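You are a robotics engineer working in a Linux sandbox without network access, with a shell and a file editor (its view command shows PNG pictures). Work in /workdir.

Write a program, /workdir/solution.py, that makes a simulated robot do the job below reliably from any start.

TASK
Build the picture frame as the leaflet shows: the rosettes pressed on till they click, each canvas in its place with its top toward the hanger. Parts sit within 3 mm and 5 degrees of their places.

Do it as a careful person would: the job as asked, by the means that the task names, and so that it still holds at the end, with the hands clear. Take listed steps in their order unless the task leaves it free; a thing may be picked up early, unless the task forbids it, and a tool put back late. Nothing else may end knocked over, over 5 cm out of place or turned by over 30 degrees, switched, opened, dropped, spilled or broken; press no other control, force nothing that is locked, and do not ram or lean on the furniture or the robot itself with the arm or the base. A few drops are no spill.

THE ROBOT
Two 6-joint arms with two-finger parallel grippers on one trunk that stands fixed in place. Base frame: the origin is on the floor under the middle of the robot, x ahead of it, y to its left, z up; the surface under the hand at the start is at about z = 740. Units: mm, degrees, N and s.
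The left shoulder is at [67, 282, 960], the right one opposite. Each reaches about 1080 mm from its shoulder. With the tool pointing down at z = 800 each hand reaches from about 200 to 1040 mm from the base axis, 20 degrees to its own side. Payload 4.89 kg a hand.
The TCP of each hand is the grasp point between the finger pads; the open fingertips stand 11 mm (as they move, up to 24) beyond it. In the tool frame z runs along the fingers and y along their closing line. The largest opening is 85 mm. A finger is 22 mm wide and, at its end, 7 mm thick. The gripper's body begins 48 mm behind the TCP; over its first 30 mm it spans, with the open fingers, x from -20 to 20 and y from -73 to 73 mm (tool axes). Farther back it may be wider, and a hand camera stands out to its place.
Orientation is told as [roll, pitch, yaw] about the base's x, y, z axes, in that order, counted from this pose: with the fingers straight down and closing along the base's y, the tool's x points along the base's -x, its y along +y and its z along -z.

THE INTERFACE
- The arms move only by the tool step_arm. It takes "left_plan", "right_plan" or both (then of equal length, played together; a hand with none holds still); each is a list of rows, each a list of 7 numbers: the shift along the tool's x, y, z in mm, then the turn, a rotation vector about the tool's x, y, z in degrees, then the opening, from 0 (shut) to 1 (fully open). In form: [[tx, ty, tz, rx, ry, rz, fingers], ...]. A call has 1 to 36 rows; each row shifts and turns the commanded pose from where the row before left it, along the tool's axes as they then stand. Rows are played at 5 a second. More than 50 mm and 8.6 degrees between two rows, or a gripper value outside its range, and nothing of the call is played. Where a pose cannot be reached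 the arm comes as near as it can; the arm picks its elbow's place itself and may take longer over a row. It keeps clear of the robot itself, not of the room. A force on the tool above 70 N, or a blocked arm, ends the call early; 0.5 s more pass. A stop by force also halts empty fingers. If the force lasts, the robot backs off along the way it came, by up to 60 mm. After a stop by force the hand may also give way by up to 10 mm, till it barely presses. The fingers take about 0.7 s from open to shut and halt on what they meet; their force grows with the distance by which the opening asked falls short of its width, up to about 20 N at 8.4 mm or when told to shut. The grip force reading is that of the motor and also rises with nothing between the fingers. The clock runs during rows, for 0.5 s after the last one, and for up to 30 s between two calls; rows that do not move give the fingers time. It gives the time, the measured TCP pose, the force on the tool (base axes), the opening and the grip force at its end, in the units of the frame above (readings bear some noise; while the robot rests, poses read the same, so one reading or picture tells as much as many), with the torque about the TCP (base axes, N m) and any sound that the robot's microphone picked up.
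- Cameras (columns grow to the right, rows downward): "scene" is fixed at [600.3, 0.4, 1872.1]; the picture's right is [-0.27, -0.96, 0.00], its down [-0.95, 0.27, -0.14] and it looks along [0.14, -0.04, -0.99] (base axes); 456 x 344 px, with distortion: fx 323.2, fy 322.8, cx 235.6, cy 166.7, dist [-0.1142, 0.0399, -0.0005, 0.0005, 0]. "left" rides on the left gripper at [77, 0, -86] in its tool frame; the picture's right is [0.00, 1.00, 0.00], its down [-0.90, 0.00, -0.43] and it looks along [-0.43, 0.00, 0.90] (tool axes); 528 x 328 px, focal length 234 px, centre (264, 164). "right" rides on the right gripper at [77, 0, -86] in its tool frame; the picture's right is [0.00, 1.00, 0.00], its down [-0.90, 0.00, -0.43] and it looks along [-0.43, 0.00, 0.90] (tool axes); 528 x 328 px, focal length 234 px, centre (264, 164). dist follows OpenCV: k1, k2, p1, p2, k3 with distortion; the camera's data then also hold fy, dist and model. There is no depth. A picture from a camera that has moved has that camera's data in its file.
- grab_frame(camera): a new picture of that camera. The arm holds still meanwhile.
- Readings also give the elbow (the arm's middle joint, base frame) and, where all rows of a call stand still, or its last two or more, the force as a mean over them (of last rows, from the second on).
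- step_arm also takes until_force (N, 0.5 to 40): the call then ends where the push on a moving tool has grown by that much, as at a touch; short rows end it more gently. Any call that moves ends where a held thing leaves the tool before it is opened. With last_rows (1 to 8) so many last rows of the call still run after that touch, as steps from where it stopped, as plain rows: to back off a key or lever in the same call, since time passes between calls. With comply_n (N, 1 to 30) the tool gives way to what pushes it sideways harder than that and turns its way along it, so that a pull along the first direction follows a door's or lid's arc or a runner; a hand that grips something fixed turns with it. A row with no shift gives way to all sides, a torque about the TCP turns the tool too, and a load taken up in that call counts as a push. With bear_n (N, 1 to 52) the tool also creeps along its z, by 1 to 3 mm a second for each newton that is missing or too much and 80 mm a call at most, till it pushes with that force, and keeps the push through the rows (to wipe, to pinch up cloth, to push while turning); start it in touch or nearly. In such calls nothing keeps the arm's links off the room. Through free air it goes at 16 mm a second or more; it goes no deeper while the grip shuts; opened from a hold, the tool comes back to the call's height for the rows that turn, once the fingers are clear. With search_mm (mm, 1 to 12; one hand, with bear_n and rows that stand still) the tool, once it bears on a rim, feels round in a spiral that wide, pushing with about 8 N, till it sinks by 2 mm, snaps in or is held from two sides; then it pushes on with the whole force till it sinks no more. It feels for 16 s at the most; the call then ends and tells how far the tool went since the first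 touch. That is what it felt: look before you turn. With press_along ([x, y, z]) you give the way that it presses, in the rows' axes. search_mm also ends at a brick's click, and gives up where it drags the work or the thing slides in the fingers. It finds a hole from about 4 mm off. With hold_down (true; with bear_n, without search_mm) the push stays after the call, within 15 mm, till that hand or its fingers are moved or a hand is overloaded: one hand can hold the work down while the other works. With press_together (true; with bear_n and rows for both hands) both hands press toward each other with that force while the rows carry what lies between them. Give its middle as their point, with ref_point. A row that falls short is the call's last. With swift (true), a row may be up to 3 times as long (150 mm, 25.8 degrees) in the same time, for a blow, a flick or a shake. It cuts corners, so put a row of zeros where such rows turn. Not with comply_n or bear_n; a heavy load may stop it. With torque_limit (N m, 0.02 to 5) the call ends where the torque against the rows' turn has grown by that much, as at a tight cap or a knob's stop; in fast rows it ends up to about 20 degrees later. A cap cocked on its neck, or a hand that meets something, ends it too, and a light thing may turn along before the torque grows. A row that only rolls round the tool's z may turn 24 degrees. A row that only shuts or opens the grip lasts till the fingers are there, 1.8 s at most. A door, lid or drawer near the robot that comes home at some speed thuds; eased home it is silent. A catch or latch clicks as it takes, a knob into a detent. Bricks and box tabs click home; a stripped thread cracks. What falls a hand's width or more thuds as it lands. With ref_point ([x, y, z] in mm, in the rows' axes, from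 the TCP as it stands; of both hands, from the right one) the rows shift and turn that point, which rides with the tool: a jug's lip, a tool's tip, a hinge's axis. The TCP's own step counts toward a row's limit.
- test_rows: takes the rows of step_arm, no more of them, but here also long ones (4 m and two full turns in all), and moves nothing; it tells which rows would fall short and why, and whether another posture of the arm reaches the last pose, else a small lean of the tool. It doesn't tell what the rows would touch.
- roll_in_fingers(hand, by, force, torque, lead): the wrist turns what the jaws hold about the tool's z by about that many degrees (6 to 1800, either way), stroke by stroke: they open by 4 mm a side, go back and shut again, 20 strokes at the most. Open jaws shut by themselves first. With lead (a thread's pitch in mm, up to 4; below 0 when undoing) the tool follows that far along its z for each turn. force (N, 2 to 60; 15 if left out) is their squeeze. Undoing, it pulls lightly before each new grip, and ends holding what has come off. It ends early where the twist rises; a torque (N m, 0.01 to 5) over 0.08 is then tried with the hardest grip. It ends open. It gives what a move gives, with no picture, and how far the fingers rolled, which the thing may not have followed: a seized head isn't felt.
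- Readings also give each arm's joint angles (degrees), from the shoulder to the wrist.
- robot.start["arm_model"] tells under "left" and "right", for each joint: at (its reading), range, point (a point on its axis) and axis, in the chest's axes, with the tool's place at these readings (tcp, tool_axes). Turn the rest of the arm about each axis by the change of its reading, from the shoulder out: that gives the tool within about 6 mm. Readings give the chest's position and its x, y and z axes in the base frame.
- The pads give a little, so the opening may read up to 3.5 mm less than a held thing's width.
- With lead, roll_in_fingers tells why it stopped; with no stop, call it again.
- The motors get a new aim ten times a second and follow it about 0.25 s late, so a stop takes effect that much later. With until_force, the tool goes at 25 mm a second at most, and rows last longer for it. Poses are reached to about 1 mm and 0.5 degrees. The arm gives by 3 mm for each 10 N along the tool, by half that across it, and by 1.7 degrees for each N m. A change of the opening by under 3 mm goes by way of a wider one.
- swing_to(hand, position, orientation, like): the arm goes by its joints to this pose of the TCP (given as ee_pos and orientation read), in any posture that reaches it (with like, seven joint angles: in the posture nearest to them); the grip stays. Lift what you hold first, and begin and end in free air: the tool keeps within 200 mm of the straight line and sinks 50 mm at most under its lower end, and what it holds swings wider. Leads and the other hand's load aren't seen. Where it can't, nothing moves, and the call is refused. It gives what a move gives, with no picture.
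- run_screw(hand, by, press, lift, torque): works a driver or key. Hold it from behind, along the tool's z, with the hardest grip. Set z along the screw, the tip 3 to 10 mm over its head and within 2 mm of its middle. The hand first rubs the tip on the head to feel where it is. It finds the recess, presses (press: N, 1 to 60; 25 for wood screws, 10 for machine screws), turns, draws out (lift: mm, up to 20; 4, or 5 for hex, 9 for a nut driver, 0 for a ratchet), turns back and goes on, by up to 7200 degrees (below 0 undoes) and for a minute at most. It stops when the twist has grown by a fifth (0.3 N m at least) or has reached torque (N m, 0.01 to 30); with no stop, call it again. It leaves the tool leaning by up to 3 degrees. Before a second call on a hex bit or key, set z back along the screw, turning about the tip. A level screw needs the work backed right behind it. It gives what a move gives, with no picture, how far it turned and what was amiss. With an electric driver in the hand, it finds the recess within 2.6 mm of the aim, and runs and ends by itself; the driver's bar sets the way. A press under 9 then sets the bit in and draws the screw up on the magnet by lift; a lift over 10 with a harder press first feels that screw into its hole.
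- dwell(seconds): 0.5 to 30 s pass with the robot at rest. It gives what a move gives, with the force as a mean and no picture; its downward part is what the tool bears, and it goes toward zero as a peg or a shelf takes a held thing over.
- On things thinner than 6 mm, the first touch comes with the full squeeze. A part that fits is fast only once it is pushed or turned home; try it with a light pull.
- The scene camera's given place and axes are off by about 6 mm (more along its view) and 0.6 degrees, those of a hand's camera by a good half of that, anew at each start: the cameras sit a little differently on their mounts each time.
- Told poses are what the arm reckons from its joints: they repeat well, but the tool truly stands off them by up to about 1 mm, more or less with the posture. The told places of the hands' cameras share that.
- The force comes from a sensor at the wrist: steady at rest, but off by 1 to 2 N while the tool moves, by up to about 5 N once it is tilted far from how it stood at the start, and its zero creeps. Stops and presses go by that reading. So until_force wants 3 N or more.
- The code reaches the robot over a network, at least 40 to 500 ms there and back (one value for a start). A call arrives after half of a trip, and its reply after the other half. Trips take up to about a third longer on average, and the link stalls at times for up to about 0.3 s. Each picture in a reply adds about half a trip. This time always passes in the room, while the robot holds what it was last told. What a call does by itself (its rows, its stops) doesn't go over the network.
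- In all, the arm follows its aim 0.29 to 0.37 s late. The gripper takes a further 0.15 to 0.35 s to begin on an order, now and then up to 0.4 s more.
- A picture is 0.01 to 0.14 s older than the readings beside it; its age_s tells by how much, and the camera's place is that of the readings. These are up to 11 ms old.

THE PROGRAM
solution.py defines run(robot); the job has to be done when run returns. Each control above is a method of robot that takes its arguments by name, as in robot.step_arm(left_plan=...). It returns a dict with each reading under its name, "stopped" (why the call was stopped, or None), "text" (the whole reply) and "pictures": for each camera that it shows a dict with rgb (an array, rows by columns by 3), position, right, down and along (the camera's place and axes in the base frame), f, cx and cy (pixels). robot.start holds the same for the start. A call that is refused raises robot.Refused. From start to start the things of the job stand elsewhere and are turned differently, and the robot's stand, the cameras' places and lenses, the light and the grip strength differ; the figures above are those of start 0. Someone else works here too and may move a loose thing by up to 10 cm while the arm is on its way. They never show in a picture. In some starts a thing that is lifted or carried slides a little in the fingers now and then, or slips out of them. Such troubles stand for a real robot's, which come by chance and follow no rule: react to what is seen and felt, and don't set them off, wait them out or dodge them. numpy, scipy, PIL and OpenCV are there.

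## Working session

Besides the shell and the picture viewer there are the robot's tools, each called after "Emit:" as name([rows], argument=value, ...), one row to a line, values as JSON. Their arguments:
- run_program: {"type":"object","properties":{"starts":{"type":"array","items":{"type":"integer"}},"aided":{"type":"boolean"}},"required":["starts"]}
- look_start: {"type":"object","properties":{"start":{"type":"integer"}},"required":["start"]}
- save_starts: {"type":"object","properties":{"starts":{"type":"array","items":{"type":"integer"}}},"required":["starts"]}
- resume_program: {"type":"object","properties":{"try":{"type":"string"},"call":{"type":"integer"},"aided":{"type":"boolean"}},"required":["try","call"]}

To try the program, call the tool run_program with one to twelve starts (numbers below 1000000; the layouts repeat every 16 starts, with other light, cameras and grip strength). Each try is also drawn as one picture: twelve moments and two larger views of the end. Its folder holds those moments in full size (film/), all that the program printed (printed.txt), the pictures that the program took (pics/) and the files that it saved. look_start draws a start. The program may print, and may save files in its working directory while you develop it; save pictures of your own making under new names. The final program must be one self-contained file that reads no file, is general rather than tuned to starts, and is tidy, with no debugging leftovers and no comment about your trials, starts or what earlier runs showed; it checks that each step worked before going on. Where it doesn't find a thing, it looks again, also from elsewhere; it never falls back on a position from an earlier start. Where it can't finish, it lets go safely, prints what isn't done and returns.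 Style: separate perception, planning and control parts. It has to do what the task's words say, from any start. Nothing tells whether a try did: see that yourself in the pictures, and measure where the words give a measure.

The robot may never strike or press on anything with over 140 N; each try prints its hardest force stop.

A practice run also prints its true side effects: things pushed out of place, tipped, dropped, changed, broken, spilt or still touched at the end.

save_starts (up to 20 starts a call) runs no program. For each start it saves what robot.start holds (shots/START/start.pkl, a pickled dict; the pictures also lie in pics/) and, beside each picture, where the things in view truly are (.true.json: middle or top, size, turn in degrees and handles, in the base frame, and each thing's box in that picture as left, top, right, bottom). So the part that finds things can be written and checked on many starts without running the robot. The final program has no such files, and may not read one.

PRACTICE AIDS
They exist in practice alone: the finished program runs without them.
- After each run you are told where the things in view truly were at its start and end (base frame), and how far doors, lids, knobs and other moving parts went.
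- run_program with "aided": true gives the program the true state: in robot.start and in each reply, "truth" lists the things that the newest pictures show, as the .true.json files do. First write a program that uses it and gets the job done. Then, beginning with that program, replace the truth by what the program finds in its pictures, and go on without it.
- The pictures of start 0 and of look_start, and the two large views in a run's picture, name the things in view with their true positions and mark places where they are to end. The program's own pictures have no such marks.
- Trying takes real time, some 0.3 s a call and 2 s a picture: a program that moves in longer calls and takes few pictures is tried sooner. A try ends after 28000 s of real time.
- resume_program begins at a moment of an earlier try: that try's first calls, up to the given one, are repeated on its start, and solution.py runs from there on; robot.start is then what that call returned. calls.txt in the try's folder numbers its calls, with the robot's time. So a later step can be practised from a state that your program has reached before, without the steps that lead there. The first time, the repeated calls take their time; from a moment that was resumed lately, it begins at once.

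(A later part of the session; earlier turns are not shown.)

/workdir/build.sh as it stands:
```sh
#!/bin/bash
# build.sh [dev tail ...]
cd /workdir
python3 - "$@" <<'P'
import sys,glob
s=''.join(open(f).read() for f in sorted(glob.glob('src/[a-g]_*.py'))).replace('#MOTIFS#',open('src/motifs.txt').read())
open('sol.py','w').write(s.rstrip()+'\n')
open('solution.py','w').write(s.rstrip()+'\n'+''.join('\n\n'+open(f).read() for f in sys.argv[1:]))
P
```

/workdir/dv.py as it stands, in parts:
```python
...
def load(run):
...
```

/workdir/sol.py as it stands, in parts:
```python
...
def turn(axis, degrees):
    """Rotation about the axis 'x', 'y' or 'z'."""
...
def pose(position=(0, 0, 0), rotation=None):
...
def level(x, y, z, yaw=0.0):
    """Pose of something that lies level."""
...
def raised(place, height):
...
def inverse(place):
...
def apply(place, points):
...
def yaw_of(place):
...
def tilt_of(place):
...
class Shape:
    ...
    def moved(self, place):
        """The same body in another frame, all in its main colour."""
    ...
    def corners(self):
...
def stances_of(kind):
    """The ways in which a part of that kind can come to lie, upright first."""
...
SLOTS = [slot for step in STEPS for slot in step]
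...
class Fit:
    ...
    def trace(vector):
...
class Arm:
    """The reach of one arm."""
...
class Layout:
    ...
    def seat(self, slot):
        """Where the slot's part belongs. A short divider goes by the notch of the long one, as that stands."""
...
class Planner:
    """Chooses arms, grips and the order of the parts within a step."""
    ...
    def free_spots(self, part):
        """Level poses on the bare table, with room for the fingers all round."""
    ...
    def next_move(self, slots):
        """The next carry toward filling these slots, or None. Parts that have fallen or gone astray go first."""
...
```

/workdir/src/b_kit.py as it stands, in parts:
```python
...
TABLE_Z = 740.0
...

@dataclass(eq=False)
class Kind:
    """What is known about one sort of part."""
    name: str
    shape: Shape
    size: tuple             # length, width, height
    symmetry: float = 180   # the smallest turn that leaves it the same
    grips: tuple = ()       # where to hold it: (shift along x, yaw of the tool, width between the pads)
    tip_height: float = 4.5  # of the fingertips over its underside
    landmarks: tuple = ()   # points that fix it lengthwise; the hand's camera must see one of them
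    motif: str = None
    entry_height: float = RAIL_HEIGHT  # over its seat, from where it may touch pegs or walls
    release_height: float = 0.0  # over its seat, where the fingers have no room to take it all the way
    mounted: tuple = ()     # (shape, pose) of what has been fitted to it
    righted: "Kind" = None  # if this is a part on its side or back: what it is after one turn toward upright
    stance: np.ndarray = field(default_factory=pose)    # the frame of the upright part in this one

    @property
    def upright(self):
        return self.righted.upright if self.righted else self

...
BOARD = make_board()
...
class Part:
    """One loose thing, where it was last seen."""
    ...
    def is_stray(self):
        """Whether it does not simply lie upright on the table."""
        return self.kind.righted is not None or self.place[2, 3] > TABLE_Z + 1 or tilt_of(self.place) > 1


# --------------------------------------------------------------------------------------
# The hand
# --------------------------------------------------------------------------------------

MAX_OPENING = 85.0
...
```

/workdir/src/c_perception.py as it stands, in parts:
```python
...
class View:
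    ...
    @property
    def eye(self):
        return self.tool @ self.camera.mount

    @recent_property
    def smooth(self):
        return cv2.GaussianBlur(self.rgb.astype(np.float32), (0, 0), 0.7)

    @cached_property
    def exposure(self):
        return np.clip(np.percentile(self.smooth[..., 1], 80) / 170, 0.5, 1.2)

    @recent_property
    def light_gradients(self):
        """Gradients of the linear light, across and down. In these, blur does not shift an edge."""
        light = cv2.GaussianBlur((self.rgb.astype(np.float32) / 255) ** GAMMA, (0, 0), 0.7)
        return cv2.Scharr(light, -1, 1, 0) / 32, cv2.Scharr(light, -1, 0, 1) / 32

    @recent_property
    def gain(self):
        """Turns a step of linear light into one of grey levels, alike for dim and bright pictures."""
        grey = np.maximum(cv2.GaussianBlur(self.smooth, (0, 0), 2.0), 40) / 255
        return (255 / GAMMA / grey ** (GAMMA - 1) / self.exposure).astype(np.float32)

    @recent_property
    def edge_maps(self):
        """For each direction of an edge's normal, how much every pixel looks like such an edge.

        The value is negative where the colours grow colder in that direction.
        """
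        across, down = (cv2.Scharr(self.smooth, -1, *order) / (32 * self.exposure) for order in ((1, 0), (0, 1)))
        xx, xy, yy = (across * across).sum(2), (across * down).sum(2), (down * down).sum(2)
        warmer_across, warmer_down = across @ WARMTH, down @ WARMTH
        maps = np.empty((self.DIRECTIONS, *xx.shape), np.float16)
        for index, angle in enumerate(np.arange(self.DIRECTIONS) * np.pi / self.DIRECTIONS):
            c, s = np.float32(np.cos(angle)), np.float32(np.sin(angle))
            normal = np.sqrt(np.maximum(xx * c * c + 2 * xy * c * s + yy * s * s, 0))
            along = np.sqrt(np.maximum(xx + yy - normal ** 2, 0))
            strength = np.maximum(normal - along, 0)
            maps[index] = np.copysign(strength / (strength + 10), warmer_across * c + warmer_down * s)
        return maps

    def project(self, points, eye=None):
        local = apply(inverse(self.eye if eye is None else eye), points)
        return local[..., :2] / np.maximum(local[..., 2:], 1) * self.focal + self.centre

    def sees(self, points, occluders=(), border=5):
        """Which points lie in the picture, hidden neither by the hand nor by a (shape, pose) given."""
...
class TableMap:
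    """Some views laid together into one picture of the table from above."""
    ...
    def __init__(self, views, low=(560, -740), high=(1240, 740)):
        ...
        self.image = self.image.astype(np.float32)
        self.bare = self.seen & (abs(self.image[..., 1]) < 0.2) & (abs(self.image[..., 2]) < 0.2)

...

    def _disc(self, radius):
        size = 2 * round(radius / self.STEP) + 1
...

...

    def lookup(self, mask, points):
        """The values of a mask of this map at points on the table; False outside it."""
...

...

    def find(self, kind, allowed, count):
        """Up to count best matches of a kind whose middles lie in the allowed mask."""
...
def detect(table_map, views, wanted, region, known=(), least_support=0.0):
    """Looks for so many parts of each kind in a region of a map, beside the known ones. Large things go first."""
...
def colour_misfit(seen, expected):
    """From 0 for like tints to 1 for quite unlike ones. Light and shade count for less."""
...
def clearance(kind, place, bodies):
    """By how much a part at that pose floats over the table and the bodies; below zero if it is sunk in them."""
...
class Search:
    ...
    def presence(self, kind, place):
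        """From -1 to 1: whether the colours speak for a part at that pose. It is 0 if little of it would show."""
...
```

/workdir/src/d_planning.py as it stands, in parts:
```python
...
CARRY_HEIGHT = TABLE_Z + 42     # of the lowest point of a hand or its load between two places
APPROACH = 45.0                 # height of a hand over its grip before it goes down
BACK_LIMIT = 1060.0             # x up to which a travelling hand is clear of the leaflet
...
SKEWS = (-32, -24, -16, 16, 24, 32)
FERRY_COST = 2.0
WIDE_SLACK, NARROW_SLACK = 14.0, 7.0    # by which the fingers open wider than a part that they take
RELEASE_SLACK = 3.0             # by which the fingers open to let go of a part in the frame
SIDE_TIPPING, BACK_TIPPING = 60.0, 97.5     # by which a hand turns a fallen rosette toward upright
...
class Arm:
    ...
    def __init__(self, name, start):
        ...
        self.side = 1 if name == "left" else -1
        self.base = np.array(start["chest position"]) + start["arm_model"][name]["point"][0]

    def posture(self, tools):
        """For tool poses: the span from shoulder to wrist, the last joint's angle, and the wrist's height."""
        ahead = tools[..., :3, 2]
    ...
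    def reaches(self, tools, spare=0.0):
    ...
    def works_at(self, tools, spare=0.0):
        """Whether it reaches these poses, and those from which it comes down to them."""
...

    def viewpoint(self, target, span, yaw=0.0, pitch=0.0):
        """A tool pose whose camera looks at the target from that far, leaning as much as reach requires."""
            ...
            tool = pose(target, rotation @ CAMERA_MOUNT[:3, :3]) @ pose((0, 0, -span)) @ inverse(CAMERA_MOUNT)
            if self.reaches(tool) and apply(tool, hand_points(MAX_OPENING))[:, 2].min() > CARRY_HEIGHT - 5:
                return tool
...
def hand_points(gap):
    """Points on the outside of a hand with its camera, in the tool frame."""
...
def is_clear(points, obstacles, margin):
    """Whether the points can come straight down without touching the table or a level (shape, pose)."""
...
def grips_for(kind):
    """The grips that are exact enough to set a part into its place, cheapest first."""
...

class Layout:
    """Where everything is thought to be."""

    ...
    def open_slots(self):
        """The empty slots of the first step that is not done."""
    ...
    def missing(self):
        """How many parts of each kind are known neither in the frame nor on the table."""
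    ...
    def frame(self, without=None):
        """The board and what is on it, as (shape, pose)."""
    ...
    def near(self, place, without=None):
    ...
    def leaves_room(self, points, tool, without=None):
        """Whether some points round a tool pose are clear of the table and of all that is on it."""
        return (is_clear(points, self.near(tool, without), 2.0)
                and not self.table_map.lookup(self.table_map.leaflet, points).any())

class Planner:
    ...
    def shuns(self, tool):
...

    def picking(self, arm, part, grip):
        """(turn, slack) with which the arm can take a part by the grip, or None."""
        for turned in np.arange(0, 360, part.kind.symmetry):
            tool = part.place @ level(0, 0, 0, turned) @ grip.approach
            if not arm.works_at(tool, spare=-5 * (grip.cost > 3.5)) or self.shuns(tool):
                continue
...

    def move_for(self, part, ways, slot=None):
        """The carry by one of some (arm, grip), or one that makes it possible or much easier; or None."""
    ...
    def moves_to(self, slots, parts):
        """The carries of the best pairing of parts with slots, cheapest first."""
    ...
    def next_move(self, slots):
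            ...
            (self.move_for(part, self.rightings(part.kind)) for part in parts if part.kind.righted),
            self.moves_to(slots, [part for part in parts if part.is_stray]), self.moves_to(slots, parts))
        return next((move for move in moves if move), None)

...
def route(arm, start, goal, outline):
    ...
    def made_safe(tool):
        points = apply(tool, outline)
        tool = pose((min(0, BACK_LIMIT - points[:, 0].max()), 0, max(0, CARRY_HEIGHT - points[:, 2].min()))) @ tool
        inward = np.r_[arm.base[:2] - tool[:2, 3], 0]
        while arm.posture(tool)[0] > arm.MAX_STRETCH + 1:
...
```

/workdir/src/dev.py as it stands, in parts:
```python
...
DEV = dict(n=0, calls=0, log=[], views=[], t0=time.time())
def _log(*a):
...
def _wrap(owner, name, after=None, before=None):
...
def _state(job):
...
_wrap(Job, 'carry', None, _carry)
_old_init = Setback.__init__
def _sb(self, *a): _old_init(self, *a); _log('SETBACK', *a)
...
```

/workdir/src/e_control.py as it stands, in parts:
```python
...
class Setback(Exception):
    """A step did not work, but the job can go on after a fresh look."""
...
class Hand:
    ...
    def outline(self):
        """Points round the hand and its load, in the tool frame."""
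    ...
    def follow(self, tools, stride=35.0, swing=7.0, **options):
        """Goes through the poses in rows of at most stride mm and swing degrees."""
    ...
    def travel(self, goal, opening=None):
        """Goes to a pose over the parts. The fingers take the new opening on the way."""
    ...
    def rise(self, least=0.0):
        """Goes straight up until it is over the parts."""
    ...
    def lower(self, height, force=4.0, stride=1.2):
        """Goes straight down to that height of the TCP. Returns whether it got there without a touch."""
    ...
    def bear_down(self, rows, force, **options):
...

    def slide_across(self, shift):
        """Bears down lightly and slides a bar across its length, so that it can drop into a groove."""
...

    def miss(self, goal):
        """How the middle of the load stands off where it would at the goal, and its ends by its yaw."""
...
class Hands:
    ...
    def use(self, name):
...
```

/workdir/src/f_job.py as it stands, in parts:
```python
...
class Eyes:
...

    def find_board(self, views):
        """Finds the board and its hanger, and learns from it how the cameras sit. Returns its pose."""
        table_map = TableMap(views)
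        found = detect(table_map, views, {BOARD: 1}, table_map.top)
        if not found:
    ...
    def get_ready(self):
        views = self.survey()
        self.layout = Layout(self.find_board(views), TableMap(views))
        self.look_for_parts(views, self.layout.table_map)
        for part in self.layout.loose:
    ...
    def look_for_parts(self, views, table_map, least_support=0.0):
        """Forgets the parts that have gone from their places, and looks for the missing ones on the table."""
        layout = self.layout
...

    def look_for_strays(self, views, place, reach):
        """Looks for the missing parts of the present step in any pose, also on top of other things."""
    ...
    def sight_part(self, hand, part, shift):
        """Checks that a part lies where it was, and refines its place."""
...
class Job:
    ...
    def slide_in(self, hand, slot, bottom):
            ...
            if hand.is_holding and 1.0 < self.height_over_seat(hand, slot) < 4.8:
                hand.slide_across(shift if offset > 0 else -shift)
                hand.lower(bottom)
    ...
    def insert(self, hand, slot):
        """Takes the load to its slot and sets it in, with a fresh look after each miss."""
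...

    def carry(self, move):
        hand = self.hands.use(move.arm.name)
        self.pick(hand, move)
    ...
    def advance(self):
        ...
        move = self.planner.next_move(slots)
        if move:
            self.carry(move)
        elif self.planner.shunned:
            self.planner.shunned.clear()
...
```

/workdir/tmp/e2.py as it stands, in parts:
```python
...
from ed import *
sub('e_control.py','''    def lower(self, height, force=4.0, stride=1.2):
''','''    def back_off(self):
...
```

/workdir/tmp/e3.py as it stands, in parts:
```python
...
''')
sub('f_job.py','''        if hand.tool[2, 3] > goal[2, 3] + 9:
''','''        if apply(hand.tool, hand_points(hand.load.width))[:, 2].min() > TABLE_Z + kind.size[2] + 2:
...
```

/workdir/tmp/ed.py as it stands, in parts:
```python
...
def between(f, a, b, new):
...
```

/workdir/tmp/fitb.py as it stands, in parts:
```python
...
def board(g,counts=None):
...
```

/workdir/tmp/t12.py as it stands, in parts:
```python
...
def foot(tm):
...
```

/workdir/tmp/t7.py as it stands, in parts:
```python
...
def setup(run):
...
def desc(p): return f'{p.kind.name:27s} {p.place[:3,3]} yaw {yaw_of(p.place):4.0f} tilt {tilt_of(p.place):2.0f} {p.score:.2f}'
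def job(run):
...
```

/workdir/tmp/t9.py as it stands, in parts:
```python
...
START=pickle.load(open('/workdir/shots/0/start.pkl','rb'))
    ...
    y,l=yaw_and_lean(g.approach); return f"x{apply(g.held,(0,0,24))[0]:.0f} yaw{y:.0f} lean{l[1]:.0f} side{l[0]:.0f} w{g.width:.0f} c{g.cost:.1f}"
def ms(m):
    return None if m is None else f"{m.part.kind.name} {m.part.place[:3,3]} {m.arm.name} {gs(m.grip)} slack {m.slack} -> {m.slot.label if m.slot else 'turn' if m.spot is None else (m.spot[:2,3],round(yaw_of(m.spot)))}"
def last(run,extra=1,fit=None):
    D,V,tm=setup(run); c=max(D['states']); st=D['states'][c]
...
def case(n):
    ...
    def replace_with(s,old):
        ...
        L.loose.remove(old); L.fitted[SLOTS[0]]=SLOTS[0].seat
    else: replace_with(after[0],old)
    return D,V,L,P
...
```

Emit:
run_program(starts=[2], aided=true)

```text
start 2: the program ran to its end; ended at 327 s after 194 calls; force stops 0; side effects: none; picture: runs/022_start2/film.png
truly, at the start (base frame, mm): backing board middle [852.0, 106.0, 754.0], turned -90.0 degrees; long frame rail middle [665.0, 85.0, 747.0], turned -93.0 degrees; short frame rail middle [881.0, -140.0, 747.0], turned 6.0 degrees; long frame rail middle [727.0, 122.0, 747.0], turned -93.0 degrees; short frame rail middle [727.0, -410.0, 747.0], turned 74.0 degrees; long divider middle [989.0, 73.0, 746.0], turned 84.0 degrees; short divider middle [891.0, -336.0, 746.0], turned -83.0 degrees; short divider middle [735.0, -131.0, 746.0], turned -46.0 degrees; small hill canvas middle [811.0, 348.0, 749.0], turned 177.0 degrees; small palm canvas middle [665.0, 379.0, 749.0], turned 138.0 degrees; small sunflower canvas middle [930.0, 570.0, 749.0], turned -14.0 degrees; small harbour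 canvas middle [1057.0, 356.0, 749.0], turned 168.0 degrees; small cat canvas middle [950.0, 424.0, 749.0], turned -115.0 degrees; small poppy canvas middle [738.0, 563.0, 749.0], turned 119.0 degrees; corner rosette middle [740.0, -234.0, 747.0], turned -95.0 degrees; corner rosette middle [762.0, -290.0, 747.0], turned 101.0 degrees
truly, at the end (base frame, mm): backing board middle [852.0, 106.0, 754.0], turned -90.0 degrees; long frame rail middle [665.0, 85.0, 747.0], turned -93.0 degrees; short frame rail middle [882.0, -139.0, 747.0], turned 7.0 degrees; long frame rail middle [717.0, 125.0, 747.0], turned -93.0 degrees; short frame rail middle [659.0, -460.0, 747.0], turned 77.0 degrees; long divider middle [989.0, 73.0, 746.0], turned 84.0 degrees; short divider middle [880.0, -332.0, 746.0], turned -83.0 degrees; short divider middle [735.0, -131.0, 746.0], turned -46.0 degrees; small hill canvas middle [811.0, 347.0, 749.0], turned 177.0 degrees; small palm canvas middle [665.0, 379.0, 749.0], turned 138.0 degrees; small sunflower canvas middle [930.0, 570.0, 749.0], turned -14.0 degrees; small harbour canvas middle [1057.0, 356.0, 749.0], turned 168.0 degrees; small cat canvas middle [950.0, 424.0, 749.0], turned -115.0 degrees; small poppy canvas middle [738.0, 563.0, 749.0], turned 119.0 degrees; corner rosette middle [740.0, -234.0, 747.0], turned -95.0 degrees; corner rosette middle [765.0, -280.0, 747.0], turned 101.0 degrees
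long rail (0, 12, 0) 3 tool [-0.3 12.1 -0.1] F [1.3 0.  2.8] part [-0.  12.1  0.   0.   0.   0. ] 0.99
long rail (0, -12, 0) 6 tool [  0.1 -11.9  -0.3] F [-3.   0.1  6.2] part [  0.  -12.1   0.    0.    0.   -0.5] 0.98
long rail (15, 0, 0) 4 tool [14.   0.5  0.1] F [-0.2 -2.   3.5] part [-0.   0.4  0.   0.   0.   0. ] 0.94
long rail (-10, 10, 0) 4 tool [-10.2   9.5  -0.2] F [0.2 1.3 3.5] part [-0.   9.7  0.   0.   0.   0.1] 0.97
short rail (0, 12, 0) 3 tool [ 0.1 12.1 -0.1] F [-1.1 -1.6  4.8] part [ 0.1 11.8  0.   0.   0.   0.7] 1.00
short rail (0, -12, 0) 6 tool [  0.2 -10.3   0. ] F [-2.   2.4  5.9] part [  0.4 -10.6   0.    0.    0.    0.2] 0.98
short rail (15, 0, 0) 4 tool [ 14.2  -0.2 -10.7] F [-2.4 -1.2  4.7] part [ 5.6  9.4  0.   0.   0.  -3.5] 0.00
short rail the short rail is not where it was
canvas (0, 12, 0) 3 tool [ 0.4 12.3 -0.1] F [-0.4  0.1  0.3] part [ 0.2 12.   0.   0.   0.   0.1] 1.00
canvas (0, -12, 0) 6 tool [ -0.4 -10.5  -0.2] F [-1.8 -3.1  6.4] part [ -0.2 -10.3   0.    0.    0.   -0.1] 1.00
short divider (0, 12, 0) 3 tool [-0.3 11.1 -0.1] F [-0.2  0.8  2.6] part [ 0.5 11.3  0.   0.   0.   0. ] 1.00
short divider (0, -12, 0) 6 tool [  0.2 -11.9   0. ] F [-2.5 -1.1  4.3] part [  0.5 -11.3   0.    0.    0.    0.4] 1.00
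short divider (15, 0, 0) 4 tool [14.  0.  0.] F [-1.  -1.9  3.8] part [13.6 -0.3  0.   0.   0.   0.1] 1.00
short divider (-10, 10, 0) 4 tool [-9.2 10.2  0. ] F [0.4 1.8 4.5] part [-9.7 10.7  0.   0.   0.   0.1] 1.00
rosette (0, 12, 0) 3 tool [ 0.4 11.5  0. ] F [-1.2 -1.7  3.2] part [ 0.6  9.7  0.   0.   0.  -2.4] 0.93
rosette (0, -12, 0) 6 tool [  0.8 -11.   -0.1] F [-0.9  1.6  4.2] part [  4.9 -11.    0.    0.    0.    2.1] 0.94
rosette (15, 0, 0) 4 tool [13.8  0.1  0. ] F [-2.6 -0.9  3.3] part [12.8  0.1  0.   0.   0.   0.6] 0.81
rosette (-10, 10, 0) 4 tool [-9.8 10.5 -0.1] F [ 0.4 -1.2  3.4] part [-8.3  9.2  0.   0.   0.   1.3] 0.89
not done: bottom rail, top rail, left rail, right rail, bottom left rosette, top left rosette, bottom right rosette, top right rosette, long divider, left short divider, right short divider, hill canvas, palm canvas, sunflower canvas, harbour canvas, cat canvas, poppy canvas
calls 194 views 76 real 483s (steps 387 pics 77 cpu 20 mem 249)
```

```bash
cd /workdir && ./build.sh src/dev.py src/inject.py && grep -n "BACK_LIMIT\|leaflet" src/*.py | grep -v "^src/exp" && cat tmp/ed.py && sed -n 696,720p src/c_perception.py
```

```text
src/a_geometry.py:1:"""Builds the gallery picture frame of the leaflet with two arms and their hand cameras.
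src/b_kit.py:2:# The kit: its parts and where the leaflet puts them
src/c_perception.py:509:    def leaflet(self):
src/c_perception.py:510:        """What the leaflet at the back of the table stands on or hides."""
src/c_perception.py:512:        paper &= self._extent & (self.points[..., 0] > BACK_LIMIT)
src/c_perception.py:518:        return self._extent & ~self.leaflet
src/d_planning.py:7:BACK_LIMIT = 1060.0             # x up to which a travelling hand is clear of the leaflet
src/d_planning.py:249:                and not self.table_map.lookup(self.table_map.leaflet, points).any())
src/d_planning.py:460:    """Tool poses from start to goal that keep an outline (tool frame) over the parts and off the leaflet."""
src/d_planning.py:463:        tool = pose((min(0, BACK_LIMIT - points[:, 0].max()), 0, max(0, CARRY_HEIGHT - points[:, 2].min()))) @ tool
src/dev.py:83:    DEV.setdefault('states', {})[DEV['calls']] = _state(job); DEV['map'] = (job.layout.table_map.top, job.layout.table_map.leaflet)
def sub(f, a, b):
    s=open('/workdir/src/'+f).read(); assert s.count(a)==1, (f, a, s.count(a)); open('/workdir/src/'+f,'w').write(s.replace(a,b))
def between(f, a, b, new):
    s=open('/workdir/src/'+f).read(); assert s.count(a)==1, (f,a,s.count(a)); i=s.index(a); j=s.index(b,i+1) if b else len(s); open('/workdir/src/'+f,'w').write(s[:i]+new+s[j:])
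    for view in views:
        sight = apply(inverse(place), view.eye[:3, 3])
        facing = sight[2] / np.linalg.norm(sight)
        points = apply(place, targets + (0, 0, 10 * (facing > 0)))
        if abs(facing) > 0.6 and view.sees(points[0], occluders).all():
            brightness = sample(view.smooth, view.project(points))[..., :2].sum(2)
            contrast = (brightness[:, :4].mean(1) / (brightness[:, 4:].min(1) + 1)).min()
            evidence.append(np.clip(np.sign(facing) * (0.78 - contrast) / 0.2, 0, 1))
    return np.mean(evidence) if evidence else 0.0


class Search:
    """Looks in some views for a part that the known bodies do not account for."""

    def __init__(self, views, bodies, table_map):
        self.views, self.bodies = views, bodies
        self.surprises = [Surprise(view, bodies, table_map) for view in views]

    def presence(self, kind, place):
        """From -1 to 1: whether the colours speak for a part at that pose. It is 0 if little of it would show."""
        points, colours = probes_of(kind)
        gains, shown = np.hstack([surprise.gains(apply(place, points), colours) for surprise in self.surprises])
        return gains.sum() / shown.sum() if shown.sum() >= len(points) / 5 else 0.0

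    def colour_scores(self, kind, places):
```

```bash
cd /workdir && python3 - <<'EOF'
import sys; sys.path.insert(0,'tmp'); from ed import *
# leaflet
sub('b_kit.py','''# --------------------------------------------------------------------------------------
# The hand
''','''@dataclass
class Leaflet:
    """It stands at the back of the table and leans backward."""
    foot: np.ndarray    # the middle of its lower edge, x toward the back
    HALF_WIDTH, SLOPE = 210.0, 0.5

    def hides(self, points):
        """Which points of the table it stands on or hides."""
        x, y, _ = np.moveaxis(apply(inverse(self.foot), points), -1, 0)
        return (x > -6) & (abs(y) < self.HALF_WIDTH + 8 + 0.4 * x)

    def depth_of(self, points):
        """How far the worst of some points has come too near to it; 0 if all are clear."""
        x, y, z = apply(inverse(self.foot), points).T
        return np.max(x - self.SLOPE * z + 5, where=abs(y) < self.HALF_WIDTH + 25, initial=0)


# --------------------------------------------------------------------------------------
# The hand
''')
between('c_perception.py','''    def _disc(self, radius):''','''    def lookup(self, mask, points):''','''    @cached_property
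    def _coarse(self):
        return cv2.pyrDown(self.image)

    @cached_property
    def _extent(self):
        disc = cv2.getStructuringElement(cv2.MORPH_ELLIPSE, (9, 9))
        _, labels, stats, _ = cv2.connectedComponentsWithStats(cv2.morphologyEx(self.bare, cv2.MORPH_OPEN, disc))
        areas = np.r_[0, stats[1:, cv2.CC_STAT_AREA]]
        patches = cv2.findNonZero((areas[labels] >= 0.2 * areas.max()).astype(np.uint8))
        return cv2.fillConvexPoly(np.zeros_like(self.bare), cv2.convexHull(patches), 1) > 0

    @cached_property
    def leaflet(self):
        """The leaflet, found as a strip of its width in the back half that does not look like table."""
        odd, points = colour_misfit(self._coarse, 0), self.points[::2, ::2]
        allowed = self._extent[::2, ::2] & (points[..., 0] > np.median(self.points[self._extent][:, 0]))
        grid = 2 * self.STEP * np.dstack(np.meshgrid(np.arange(-20, 21), np.arange(-62, 63)))
        fits = []
        for yaw in range(-20, 21):
            x, y = np.moveaxis(grid @ turn("z", yaw)[:2, :2], 2, 0)
            paper = (x > 0) & (x < 30) & (abs(y) < Leaflet.HALF_WIDTH)
            rim = (abs(x) < 30) & (abs(y) < Leaflet.HALF_WIDTH + 30) & ~paper
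            scores = cv2.filter2D(odd, -1, paper / paper.sum() - rim / rim.sum())[allowed]
            fits.append((scores.max(), *points[allowed][scores.argmax(), :2], TABLE_Z, yaw))
        return Leaflet(level(*max(fits)[1:]))

    @cached_property
    def top(self):
        """Where the table top is."""
        return self._extent & ~self.leaflet.hides(self.points)

''')
sub('c_perception.py','''    @cached_property
    def _coarse(self):
        return cv2.pyrDown(self.image)

    def find(''','''    def find(''')
sub('c_perception.py','''        self.bare = self.seen & (abs(self.image[..., 1]) < 0.2) & (abs(self.image[..., 2]) < 0.2)''',
'''        self.bare = (self.seen & (abs(self.image[..., 1:]) < 0.2).all(2)).astype(np.uint8)''')
sub('d_planning.py','''BACK_LIMIT = 1060.0             # x up to which a travelling hand is clear of the leaflet
''','')
sub('d_planning.py','''["point"][0]

''','''["point"][0]
        self.leaflet = None

''')
sub('d_planning.py','''    def viewpoint(self, target''','''    def off_leaflet(self, tool, outline):
        """A tool pose, drawn back as far as an outline (tool frame) would touch the leaflet."""
        if self.leaflet is None:
            return tool
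        return pose(-self.leaflet.depth_of(apply(tool, outline)) * self.leaflet.foot[:3, 0]) @ tool

    def viewpoint(self, target''')
sub('d_planning.py','''            if self.reaches(tool) and apply(tool, hand_points(MAX_OPENING))''','''            tool = self.off_leaflet(tool, hand_points(MAX_OPENING))
            if self.reaches(tool) and apply(tool, hand_points(MAX_OPENING))''')
sub('d_planning.py','''        points = apply(tool, outline)
        tool = pose((min(0, BACK_LIMIT - points[:, 0].max()), 0, max(0, CARRY_HEIGHT - points[:, 2].min()))) @ tool
''','''        tool = arm.off_leaflet(raised(tool, max(0, CARRY_HEIGHT - apply(tool, outline)[:, 2].min())), outline)
''')
sub('d_planning.py','''        return (is_clear(points, self.near(tool, without), 2.0)
                and not self.table_map.lookup(self.table_map.leaflet, points).any())''',
'''        return is_clear(points, self.near(tool, without), 2.0) and not self.table_map.leaflet.depth_of(points)''')
sub('f_job.py','''        table_map = TableMap(views)
        found = detect(table_map, views, {BOARD: 1}, table_map.top)''','''        found = detect(table_map, views, {BOARD: 1}, table_map.top)''')
sub('f_job.py','def find_board(self, views):','def find_board(self, views, table_map):')
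sub('f_job.py','''        self.layout = Layout(self.find_board(views), TableMap(views))
''','''        rough_map = TableMap(views)
        for hand in self.hands:
            hand.arm.leaflet = rough_map.leaflet
        self.layout = Layout(self.find_board(views, rough_map), TableMap(views))
''')
# covered parts
between('f_job.py','''        """Forgets the parts that have gone''','''    def look_for_strays''','''        """Looks for the missing parts on the table, and forgets those that neither show nor lie under another."""
        layout, unseen = self.layout, []
        if layout.loose:
            search = self.search(views, layout.frame())
            unseen = [part for part in layout.loose if search.presence(part.kind, part.place) < -0.15]
            layout.loose = [part for part in layout.loose if part not in unseen]
        region = table_map.seen & layout.table_map.lookup(layout.table_map.top, table_map.points)
        layout.loose += detect(table_map, views, layout.missing(), region, [Part(BOARD, layout.board), *layout.loose],
                               least_support)
        for part in unseen:
            if layout.missing()[part.kind.upright] and any(other.covers(part) for other in layout.loose):
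                layout.loose.append(part)

''')
sub('b_kit.py','''tilt_of(self.place) > 1

''','''tilt_of(self.place) > 1

    def covers(self, other):
        """Whether the middle of the other lies within its outline."""
        return bool((abs(apply(inverse(self.place), other.place[:3, 3])[:2]) < np.divide(self.kind.size[:2], 2)).all())

''')
# drag
sub('d_planning.py','''class Layout:
''','''@dataclass(eq=False)
class Drag:
    """The shut fingers bear on a hemmed-in part and draw it into the open."""
    arm: Arm
    part: Part
    press: np.ndarray       # the tool's pose in the part's frame
    way: np.ndarray


class Layout:
''')
sub('d_planning.py','''    def picking(self, arm, part, grip):
        """(turn, slack) with which the arm can take a part by the grip, or None."""
        for turned in np.arange(0, 360, part.kind.symmetry):
            tool = part.place @ level(0, 0, 0, turned) @ grip.approach
''','''    def picking(self, arm, part, grip, way=(0, 0, 0)):
        """(turn, slack) with which the arm can take a part by the grip, or None. The part may be thought moved."""
        for turned in np.arange(0, 360, part.kind.symmetry):
            tool = pose(way) @ part.place @ level(0, 0, 0, turned) @ grip.approach
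''')
sub('d_planning.py','''    def move_for(self''','''    def can_take(self, part, way=(0, 0, 0)):
        return any(self.picking(arm, part, grip, way) for grip in grips_for(part.kind) for arm in self.arms)

    def can_slide(self, part, way):
        """Whether a part can slide so far without leaving the table or running into something."""
        table_map, bodies = self.layout.table_map, self.layout.near(part.place, without=part)
        heights = [clearance(part.kind, pose(share * way) @ part.place, bodies) for share in np.linspace(0, 1, 8)]
        return (min(heights) > min(heights[0], 0) - 3.2
                and table_map.lookup(table_map.top, apply(part.place, part.kind.shape.corners) + way).all())

    def pressing(self, part, way):
        """The drag that takes a part along a way, if a hand has room for it."""
        for grip, arm in itertools.product(grips_for(part.kind), self.arms):
            press = raised(grip.held, part.kind.size[2] - apply(grip.held, hand_points(0))[:, 2].min())
            first = pose(5 * way / np.linalg.norm(way)) @ part.place @ press
            if not self.shuns(first) and all(
                    arm.works_at(tool) and self.layout.leaves_room(apply(tool, hand_points(0)), tool, without=part)
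                    for tool in (first, pose(way / 2) @ first, pose(way) @ first)):
                return Drag(arm, part, inverse(part.place) @ first, way)
        return None

    def drag(self, part):
        """The shortest drag that makes room for the fingers round a part, or None."""
        if not self.can_take(part):
            for length, heading in itertools.product(DRAG_LENGTHS, (90, 270, 0, 180, 45, 135, 225, 315)):
                way = length * turn("z", yaw_of(part.place) + heading)[:, 0]
                if self.can_slide(part, way) and self.can_take(part, 0.75 * way) and self.can_take(part, way):
                    if drag := self.pressing(part, way):
                        return drag
        return None

    def move_for(self''')
sub('d_planning.py','''self.moves_to(slots, parts))
''','''self.moves_to(slots, parts),
            map(self.drag, parts))
''')
sub('d_planning.py','''FERRY_COST = 2.0
''','''FERRY_COST = 2.0
DRAG_LENGTHS = (10, 18, 30, 50)
''')
between('e_control.py','''    def slide_across(''','''    def miss(''','''    def slide(self, way):
        """Bears down lightly, slides along a way (base frame) and eases off."""
        count = max(5, int(np.linalg.norm(way) / 2))
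        shares = (0, *[1 / count] * count, 0)
        self.bear_down([np.r_[share * way @ self.tool[:3, :3], 0, 0, 0] for share in shares], 3.5)
        self.follow([raised(self.tool, 1.2)])

''')
sub('f_job.py','''                hand.slide_across(shift if offset > 0 else -shift)''','''                hand.slide((shift if offset > 0 else -shift) * (hand.tool @ hand.load.held)[:3, 1])''')
sub('f_job.py','''    def carry(self, move):
''','''    def drag(self, drag):
        hand, part = self.hands.use(drag.arm.name), drag.part
        hand.travel(raised(part.place @ drag.press, APPROACH), 0)
        self.eyes.sight_part(hand, part, 6)
        goal = part.place @ drag.press
        hand.follow([raised(goal, 8)], stride=5, until_force=6)
        if hand.lower(goal[2, 3] - 3):
            raise Setback(f"the fingers missed the {part.kind.name}")
        hand.slide(drag.way)
        hand.rise(30)
        part.place, part.doubtful = pose(drag.way) @ part.place, True

    def carry(self, move):
''')
sub('f_job.py','''        if move:
            self.carry(move)
''','''        if isinstance(move, Drag):
            self.drag(move)
        elif move:
            self.carry(move)
''')
s=open('src/dev.py').read()
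s=s.replace("DEV['map'] = (job.layout.table_map.top, job.layout.table_map.leaflet)","DEV['map'] = job.layout.table_map.top")
s=s.replace("_old_init = ","_wrap(Job, 'drag', None, lambda job, d: (DEV.setdefault('states', {}).update({DEV['calls']: _state(job)}), _log('CARRY DRAG', d.part.kind.name, d.part.place[:3, 3], d.arm.name, d.way)))\n_old_init = ")
open('src/dev.py','w').write(s)
s=open('tmp/t9.py').read()
s=s.replace('''def ms(m):
''','''def ms(m):
    if isinstance(m,Drag): return f"DRAG {m.part.kind.name} {m.part.place[:3,3]} {m.arm.name} {m.way}"
''').replace("    else: replace_with(after[0],old)","    elif n==48: replace_with(after[0],old)\n    else: L.loose.remove(old); L.fitted[next(s for s in L.open_slots())]=L.open_slots()[0].seat")
open('tmp/t9.py','w').write(s)
EOF
./build.sh src/dev.py src/inject.py; python3 tmp/t9.py 69 48 61; python3 tmp/t7.py 021_start49 | cut -c1-220 | tail -8
```

```text
69 ['long rail                   [706.1 -57.6 740. ] yaw   91 tilt  0 1.00']
    DRAG long rail [706.1 -57.6 740. ] left [-10.   -0.3   0. ] 9.3s
48 ['rosette on its back         [850.9  18.7 750.8] yaw -159 tilt  0 1.00']
    DRAG rosette on its back [850.9  18.7 750.8] left [9.3 3.7 0. ] 0.6s
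61 ['rosette on its back         [ 794.7 -406.   740. ] yaw   89 tilt  0 1.00']
    DRAG rosette on its back [ 794.7 -406.   740. ] right [10.  -0.2  0. ] 0.6s
49/192 W old short divider on its back   [1046.   -43.4  740. ] yaw  -98 tilt  0 0.31 | short divider on its back   [927.2  20.7 762.3] yaw -151 tilt 24 0.82 cl 0.9 pr 0.50 4s
49/203 W old short divider on its back   [1046.1  -43.5  740. ] yaw  -98 tilt  0 0.31 | short divider on its back   [927.3  20.8 762.2] yaw -151 tilt 24 0.75 cl 0.8 pr 0.47 4s
49/214 W old short divider on its side   [1042.1  -42.4  740. ] yaw  -98 tilt  0 0.14 | short divider on its back   [927.4  20.3 762.7] yaw   29 tilt 25 0.83 cl 1.3 pr 0.49 4s
49/206 W old short divider               [1043.3  -49.2  740. ] yaw   82 tilt  0 0.45 | short divider on its back   [606.9 189.8 740. ] yaw  -90 tilt  0 0.29 cl 0.0 pr 0.43 6s
49/234 W old short divider on its back   [1044.   -43.9  740. ] yaw   81 tilt  0 0.27 | short divider on its back   [927.2  20.6 762.1] yaw -151 tilt 24 0.79 cl 0.7 pr 0.50 4s
49/226 W old short divider on its back   [1045.8  -42.2  740. ] yaw   82 tilt  0 0.54 | short divider on its back   [927.1  20.2 761.5] yaw   29 tilt 23 0.52 cl -0.2 pr 0.43 35s
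49/272 W old short divider               [1049.1  -49.3  742.1] yaw   81 tilt 50 0.28 | short divider on its back   [927.5  20.7 761.4] yaw -151 tilt 24 0.78 cl 0.6 pr 0.49 5s
49/264 W old short divider               [1042.7  -49.5  740. ] yaw   82 tilt  0 0.50 | short divider on its back   [610.9 201.  740. ] yaw  -95 tilt  0 0.15 cl 0.0 pr 0.31 8s
```

```bash
cd /workdir && cat > tmp/t13.py <<'EOF'
"""planner dry runs under random disturbances: t13.py MODE COUNT"""
from t9 import *
RUNS=[r[14:] for a in ('014','021_start48','021_start51','021_start52','021_start63','016_start54','016_start55') for r in sorted(glob.glob(f'/workdir/runs/{a}*'))]
def fresh(run):
    f=f'/workdir/tmp/lay_{run}.pkl'
    try: st,tm=pickle.load(open(f,'rb'))
    except Exception:
        D,V,tm=setup(run); st=D['states'][min(D['states'])]; tm.top; pickle.dump((st,tm),open(f,'wb'))
    L=Layout(st['board'],tm); L.loose=[Part(KINDS[n],p) for n,p in st['loose']]
    return L,Planner([Arm('left',START),Arm('right',START)],L)
def overlaps(kind,place,bodies,gap):
    l,w,_=kind.size; pts=apply(place,np.array([(x,y,1) for x in np.linspace(-l/2-gap,l/2+gap,int(l/3)+2) for y in np.linspace(-w/2-gap,w/2+gap,int(w/3)+2)]))
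    for s,p in bodies:
        loc=apply(inverse(p),pts)
        if ((loc[:,:2]>s.corners[0,:2])&(loc[:,:2]<s.corners[-1,:2])).all(1).any(): return True
    return False
def on_table(L,kind,place): return L.table_map.lookup(L.table_map.top,apply(place,kind.shape.corners)+(-10,0,0)).all() and L.table_map.lookup(L.table_map.top,apply(place,kind.shape.corners)+(15,0,0)).all()
def play(L,m,rng,trace):
    if isinstance(m,Drag): m.part.place=pose(m.way)@m.part.place; trace.append('drag'); return
    L.loose.remove(m.part); k=m.part.kind
    if m.slot: L.fitted[m.slot]=m.slot.seat
    elif m.spot is not None: L.loose.append(Part(k,m.spot)); trace.append('ferry')
    else:
        p=Part(k.righted,m.source); sp=Planner([],L).free_spots(p); sp=sp[np.linalg.norm(sp[:,:2,3]-(760,200*m.arm.side),axis=1).argmin()]
        L.loose.append(Part(k.righted,sp@level(0,0,0,rng.uniform(-8,8)))); trace.append('turn')
def job(arg):
    mode,seed=arg; rng=np.random.default_rng(seed); run=RUNS[seed%len(RUNS)]; L,P=fresh(run); t=time.time(); trace=[]
    if mode=='none': what=''; goal=17
    elif mode=='board':
        for _ in range(500):
            a=rng.uniform(0,6.283); b=pose(rng.uniform(30,100)*np.array([np.cos(a),np.sin(a),0]))@L.board@level(0,0,0,rng.uniform(-5,5))
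            if on_table(L,BOARD,b) and not overlaps(BOARD,b,[(p.kind.shape,p.place) for p in L.loose],3): break
        else: return None
        what=f'board {L.board[:2,3]} -> {b[:2,3]}'; L.board=b; goal=17
    else:
        n=rng.integers(17)
        for slot in SLOTS[:n]:
            L.loose.remove(rng.choice([p for p in L.loose if p.kind is slot.kind])); L.fitted[slot]=slot.seat
        slot=rng.choice(L.open_slots()); part=rng.choice([p for p in L.loose if p.kind is slot.kind]); L.loose.remove(part); bodies=L.bodies()
        for _ in range(500):
            kind=part.kind
            if mode=='move':
                a=rng.uniform(0,6.283); b=pose(rng.uniform(30,100)*np.array([np.cos(a),np.sin(a),0]))@part.place@level(0,0,0,rng.uniform(-10,10))
                if on_table(L,kind,b) and not overlaps(kind,b,bodies,2) and b[0,3]<1060: break
            else:
                kind=rng.choice(stances_of(kind)); s=rng.uniform(0,1)
                xy=part.place[:2,3]*(1-s)+L.seat(slot)[:2,3]*s+rng.normal(size=2)*15
                b=level(*xy,TABLE_Z,yaw_of(part.place)*(1-s)+yaw_of(L.seat(slot))*s+rng.normal()*20)
                h=-clearance(kind,b,bodies); b=raised(b,max(h,0))
                if h>0.1:   # must rest flat: supported on both sides
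                    if any(clearance(kind,b@pose((d[0]*.7,d[1]*.7,0))@pose(rotation=turn('y' if d[0] else 'x',2*np.sign(d[0]-d[1])))@pose((-d[0]*.7,-d[1]*.7,0)),bodies)>0.05 for d in ((4,0),(-4,0),(0,3),(0,-3))): continue
                if on_table(L,kind,b): break
        else: return None
        L.loose.append(Part(kind,b)); what=desc(L.loose[-1]); goal=len(L.fitted)+len(L.open_slots())
    for _ in range(45):
        if len(L.fitted)>=goal: break
        m=P.next_move(L.open_slots())
        if m is None: break
        play(L,m,rng,trace)
    ok=len(L.fitted)>=goal
    return ok,f"{seed} {run} {what} {'' if ok else 'FAIL '+str([s.label for s in L.open_slots()])} {dict(Counter(trace))} {time.time()-t:.0f}s",trace
if __name__=='__main__':
    mode=sys.argv[1]; seeds=range(int(sys.argv[2])) if len(sys.argv)==3 else list(map(int,sys.argv[3:])); n=bad=dr=0
    with Pool(2) as p:
        for r in p.imap(job,[(mode,s) for s in seeds]):
            if r is None: continue
            n+=1; bad+=not r[0]; dr+='drag' in r[2]
            if not r[0] or mode=='none' or r[2].count('drag')>1: print(r[1],flush=True)
    print(mode,n,'failed',bad,'with drags',dr)
EOF
cd tmp; export OMP_NUM_THREADS=1 OPENBLAS_NUM_THREADS=1; time python3 t13.py none 18; time timeout 400 python3 t13.py move 200
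```

```text
0 014_start27   {'ferry': 1} 6s
1 014_start28   {'ferry': 1} 6s
2 014_start29   {'ferry': 2} 7s
3 014_start30   {'ferry': 2} 7s
4 014_start32   {'ferry': 4} 5s
5 014_start33   {'ferry': 1} 6s
6 014_start34   {'ferry': 1} 5s
7 014_start37   {'ferry': 2} 7s
8 014_start40   {'ferry': 1} 7s
9 014_start41   {} 7s
10 014_start42   {'ferry': 1} 8s
11 014_start47   {'ferry': 1} 6s
12 021_start48   {'ferry': 4} 9s
13 021_start51   {'ferry': 1} 7s
14 021_start52   {'ferry': 3} 8s
15 021_start63   {'ferry': 1} 5s
16 016_start54   {'ferry': 1} 8s
17 016_start55   {'ferry': 2} 8s
none 18 failed 0 with drags 0
165 014_start30 short divider               [1047.6   -2.8  740. ] yaw   87 tilt  0 1.00 FAIL ['left short divider'] {} 6s
move 200 failed 1 with drags 1
real	1m9.657s
user	2m11.194s
sys	0m2.047s

real	1m55.237s
user	3m40.204s
sys	0m1.673s
```

```bash
cd /workdir/tmp; export OMP_NUM_THREADS=1 OPENBLAS_NUM_THREADS=1; time timeout 280 python3 t13.py board 60; time timeout 290 python3 t13.py drop 250
```

```text
1 014_start28 board [855.3  42.2] -> [904.4  25.7] FAIL ['top rail'] {} 1s
4 014_start32 board [895.  -50.2] -> [956.6 -73.3] FAIL ['top rail'] {} 1s
9 014_start41 board [842.5  56.2] -> [930.5  59.3] FAIL ['top rail'] {} 1s
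12 021_start48 board [894.9 -50.3] -> [913.9 -73.8] FAIL ['top rail'] {} 1s
22 014_start32 board [895.  -50.2] -> [914.6 -23.5] FAIL ['top rail'] {} 1s
30 021_start48 board [894.9 -50.3] -> [936.8 -70.4] FAIL ['top rail'] {} 0s
40 014_start32 board [895.  -50.2] -> [940.3 -41.2] FAIL ['top rail'] {} 0s
48 021_start48 board [894.9 -50.3] -> [928.3 -60.7] FAIL ['top rail'] {} 0s
55 014_start28 board [855.3  42.2] -> [907.2  56.3] FAIL ['top rail'] {} 1s
58 014_start32 board [895.  -50.2] -> [937.2 -67.7] FAIL ['top rail'] {} 1s
board 60 failed 10 with drags 3
95 014_start33 rosette on its side         [1047.  -158.2  740. ] yaw  -33 tilt  0 1.00 FAIL ['top right rosette'] {} 1s
115 014_start37 short divider on its back   [1003.7 -301.6  740. ] yaw  103 tilt  0 1.00 FAIL ['right short divider'] {} 2s
159 021_start63 harbour canvas              [ 885.8 -133.7  750.1] yaw   89 tilt  0 1.00 FAIL ['harbour canvas'] {} 2s
184 014_start32 rosette on its back         [ 974.6 -226.5  740. ] yaw  -82 tilt  0 1.00 FAIL ['top right rosette'] {} 1s
drop 250 failed 4 with drags 5
real	2m53.176s
user	5m29.079s
sys	0m2.306s

real	1m42.195s
user	3m18.301s
sys	0m2.763s
```

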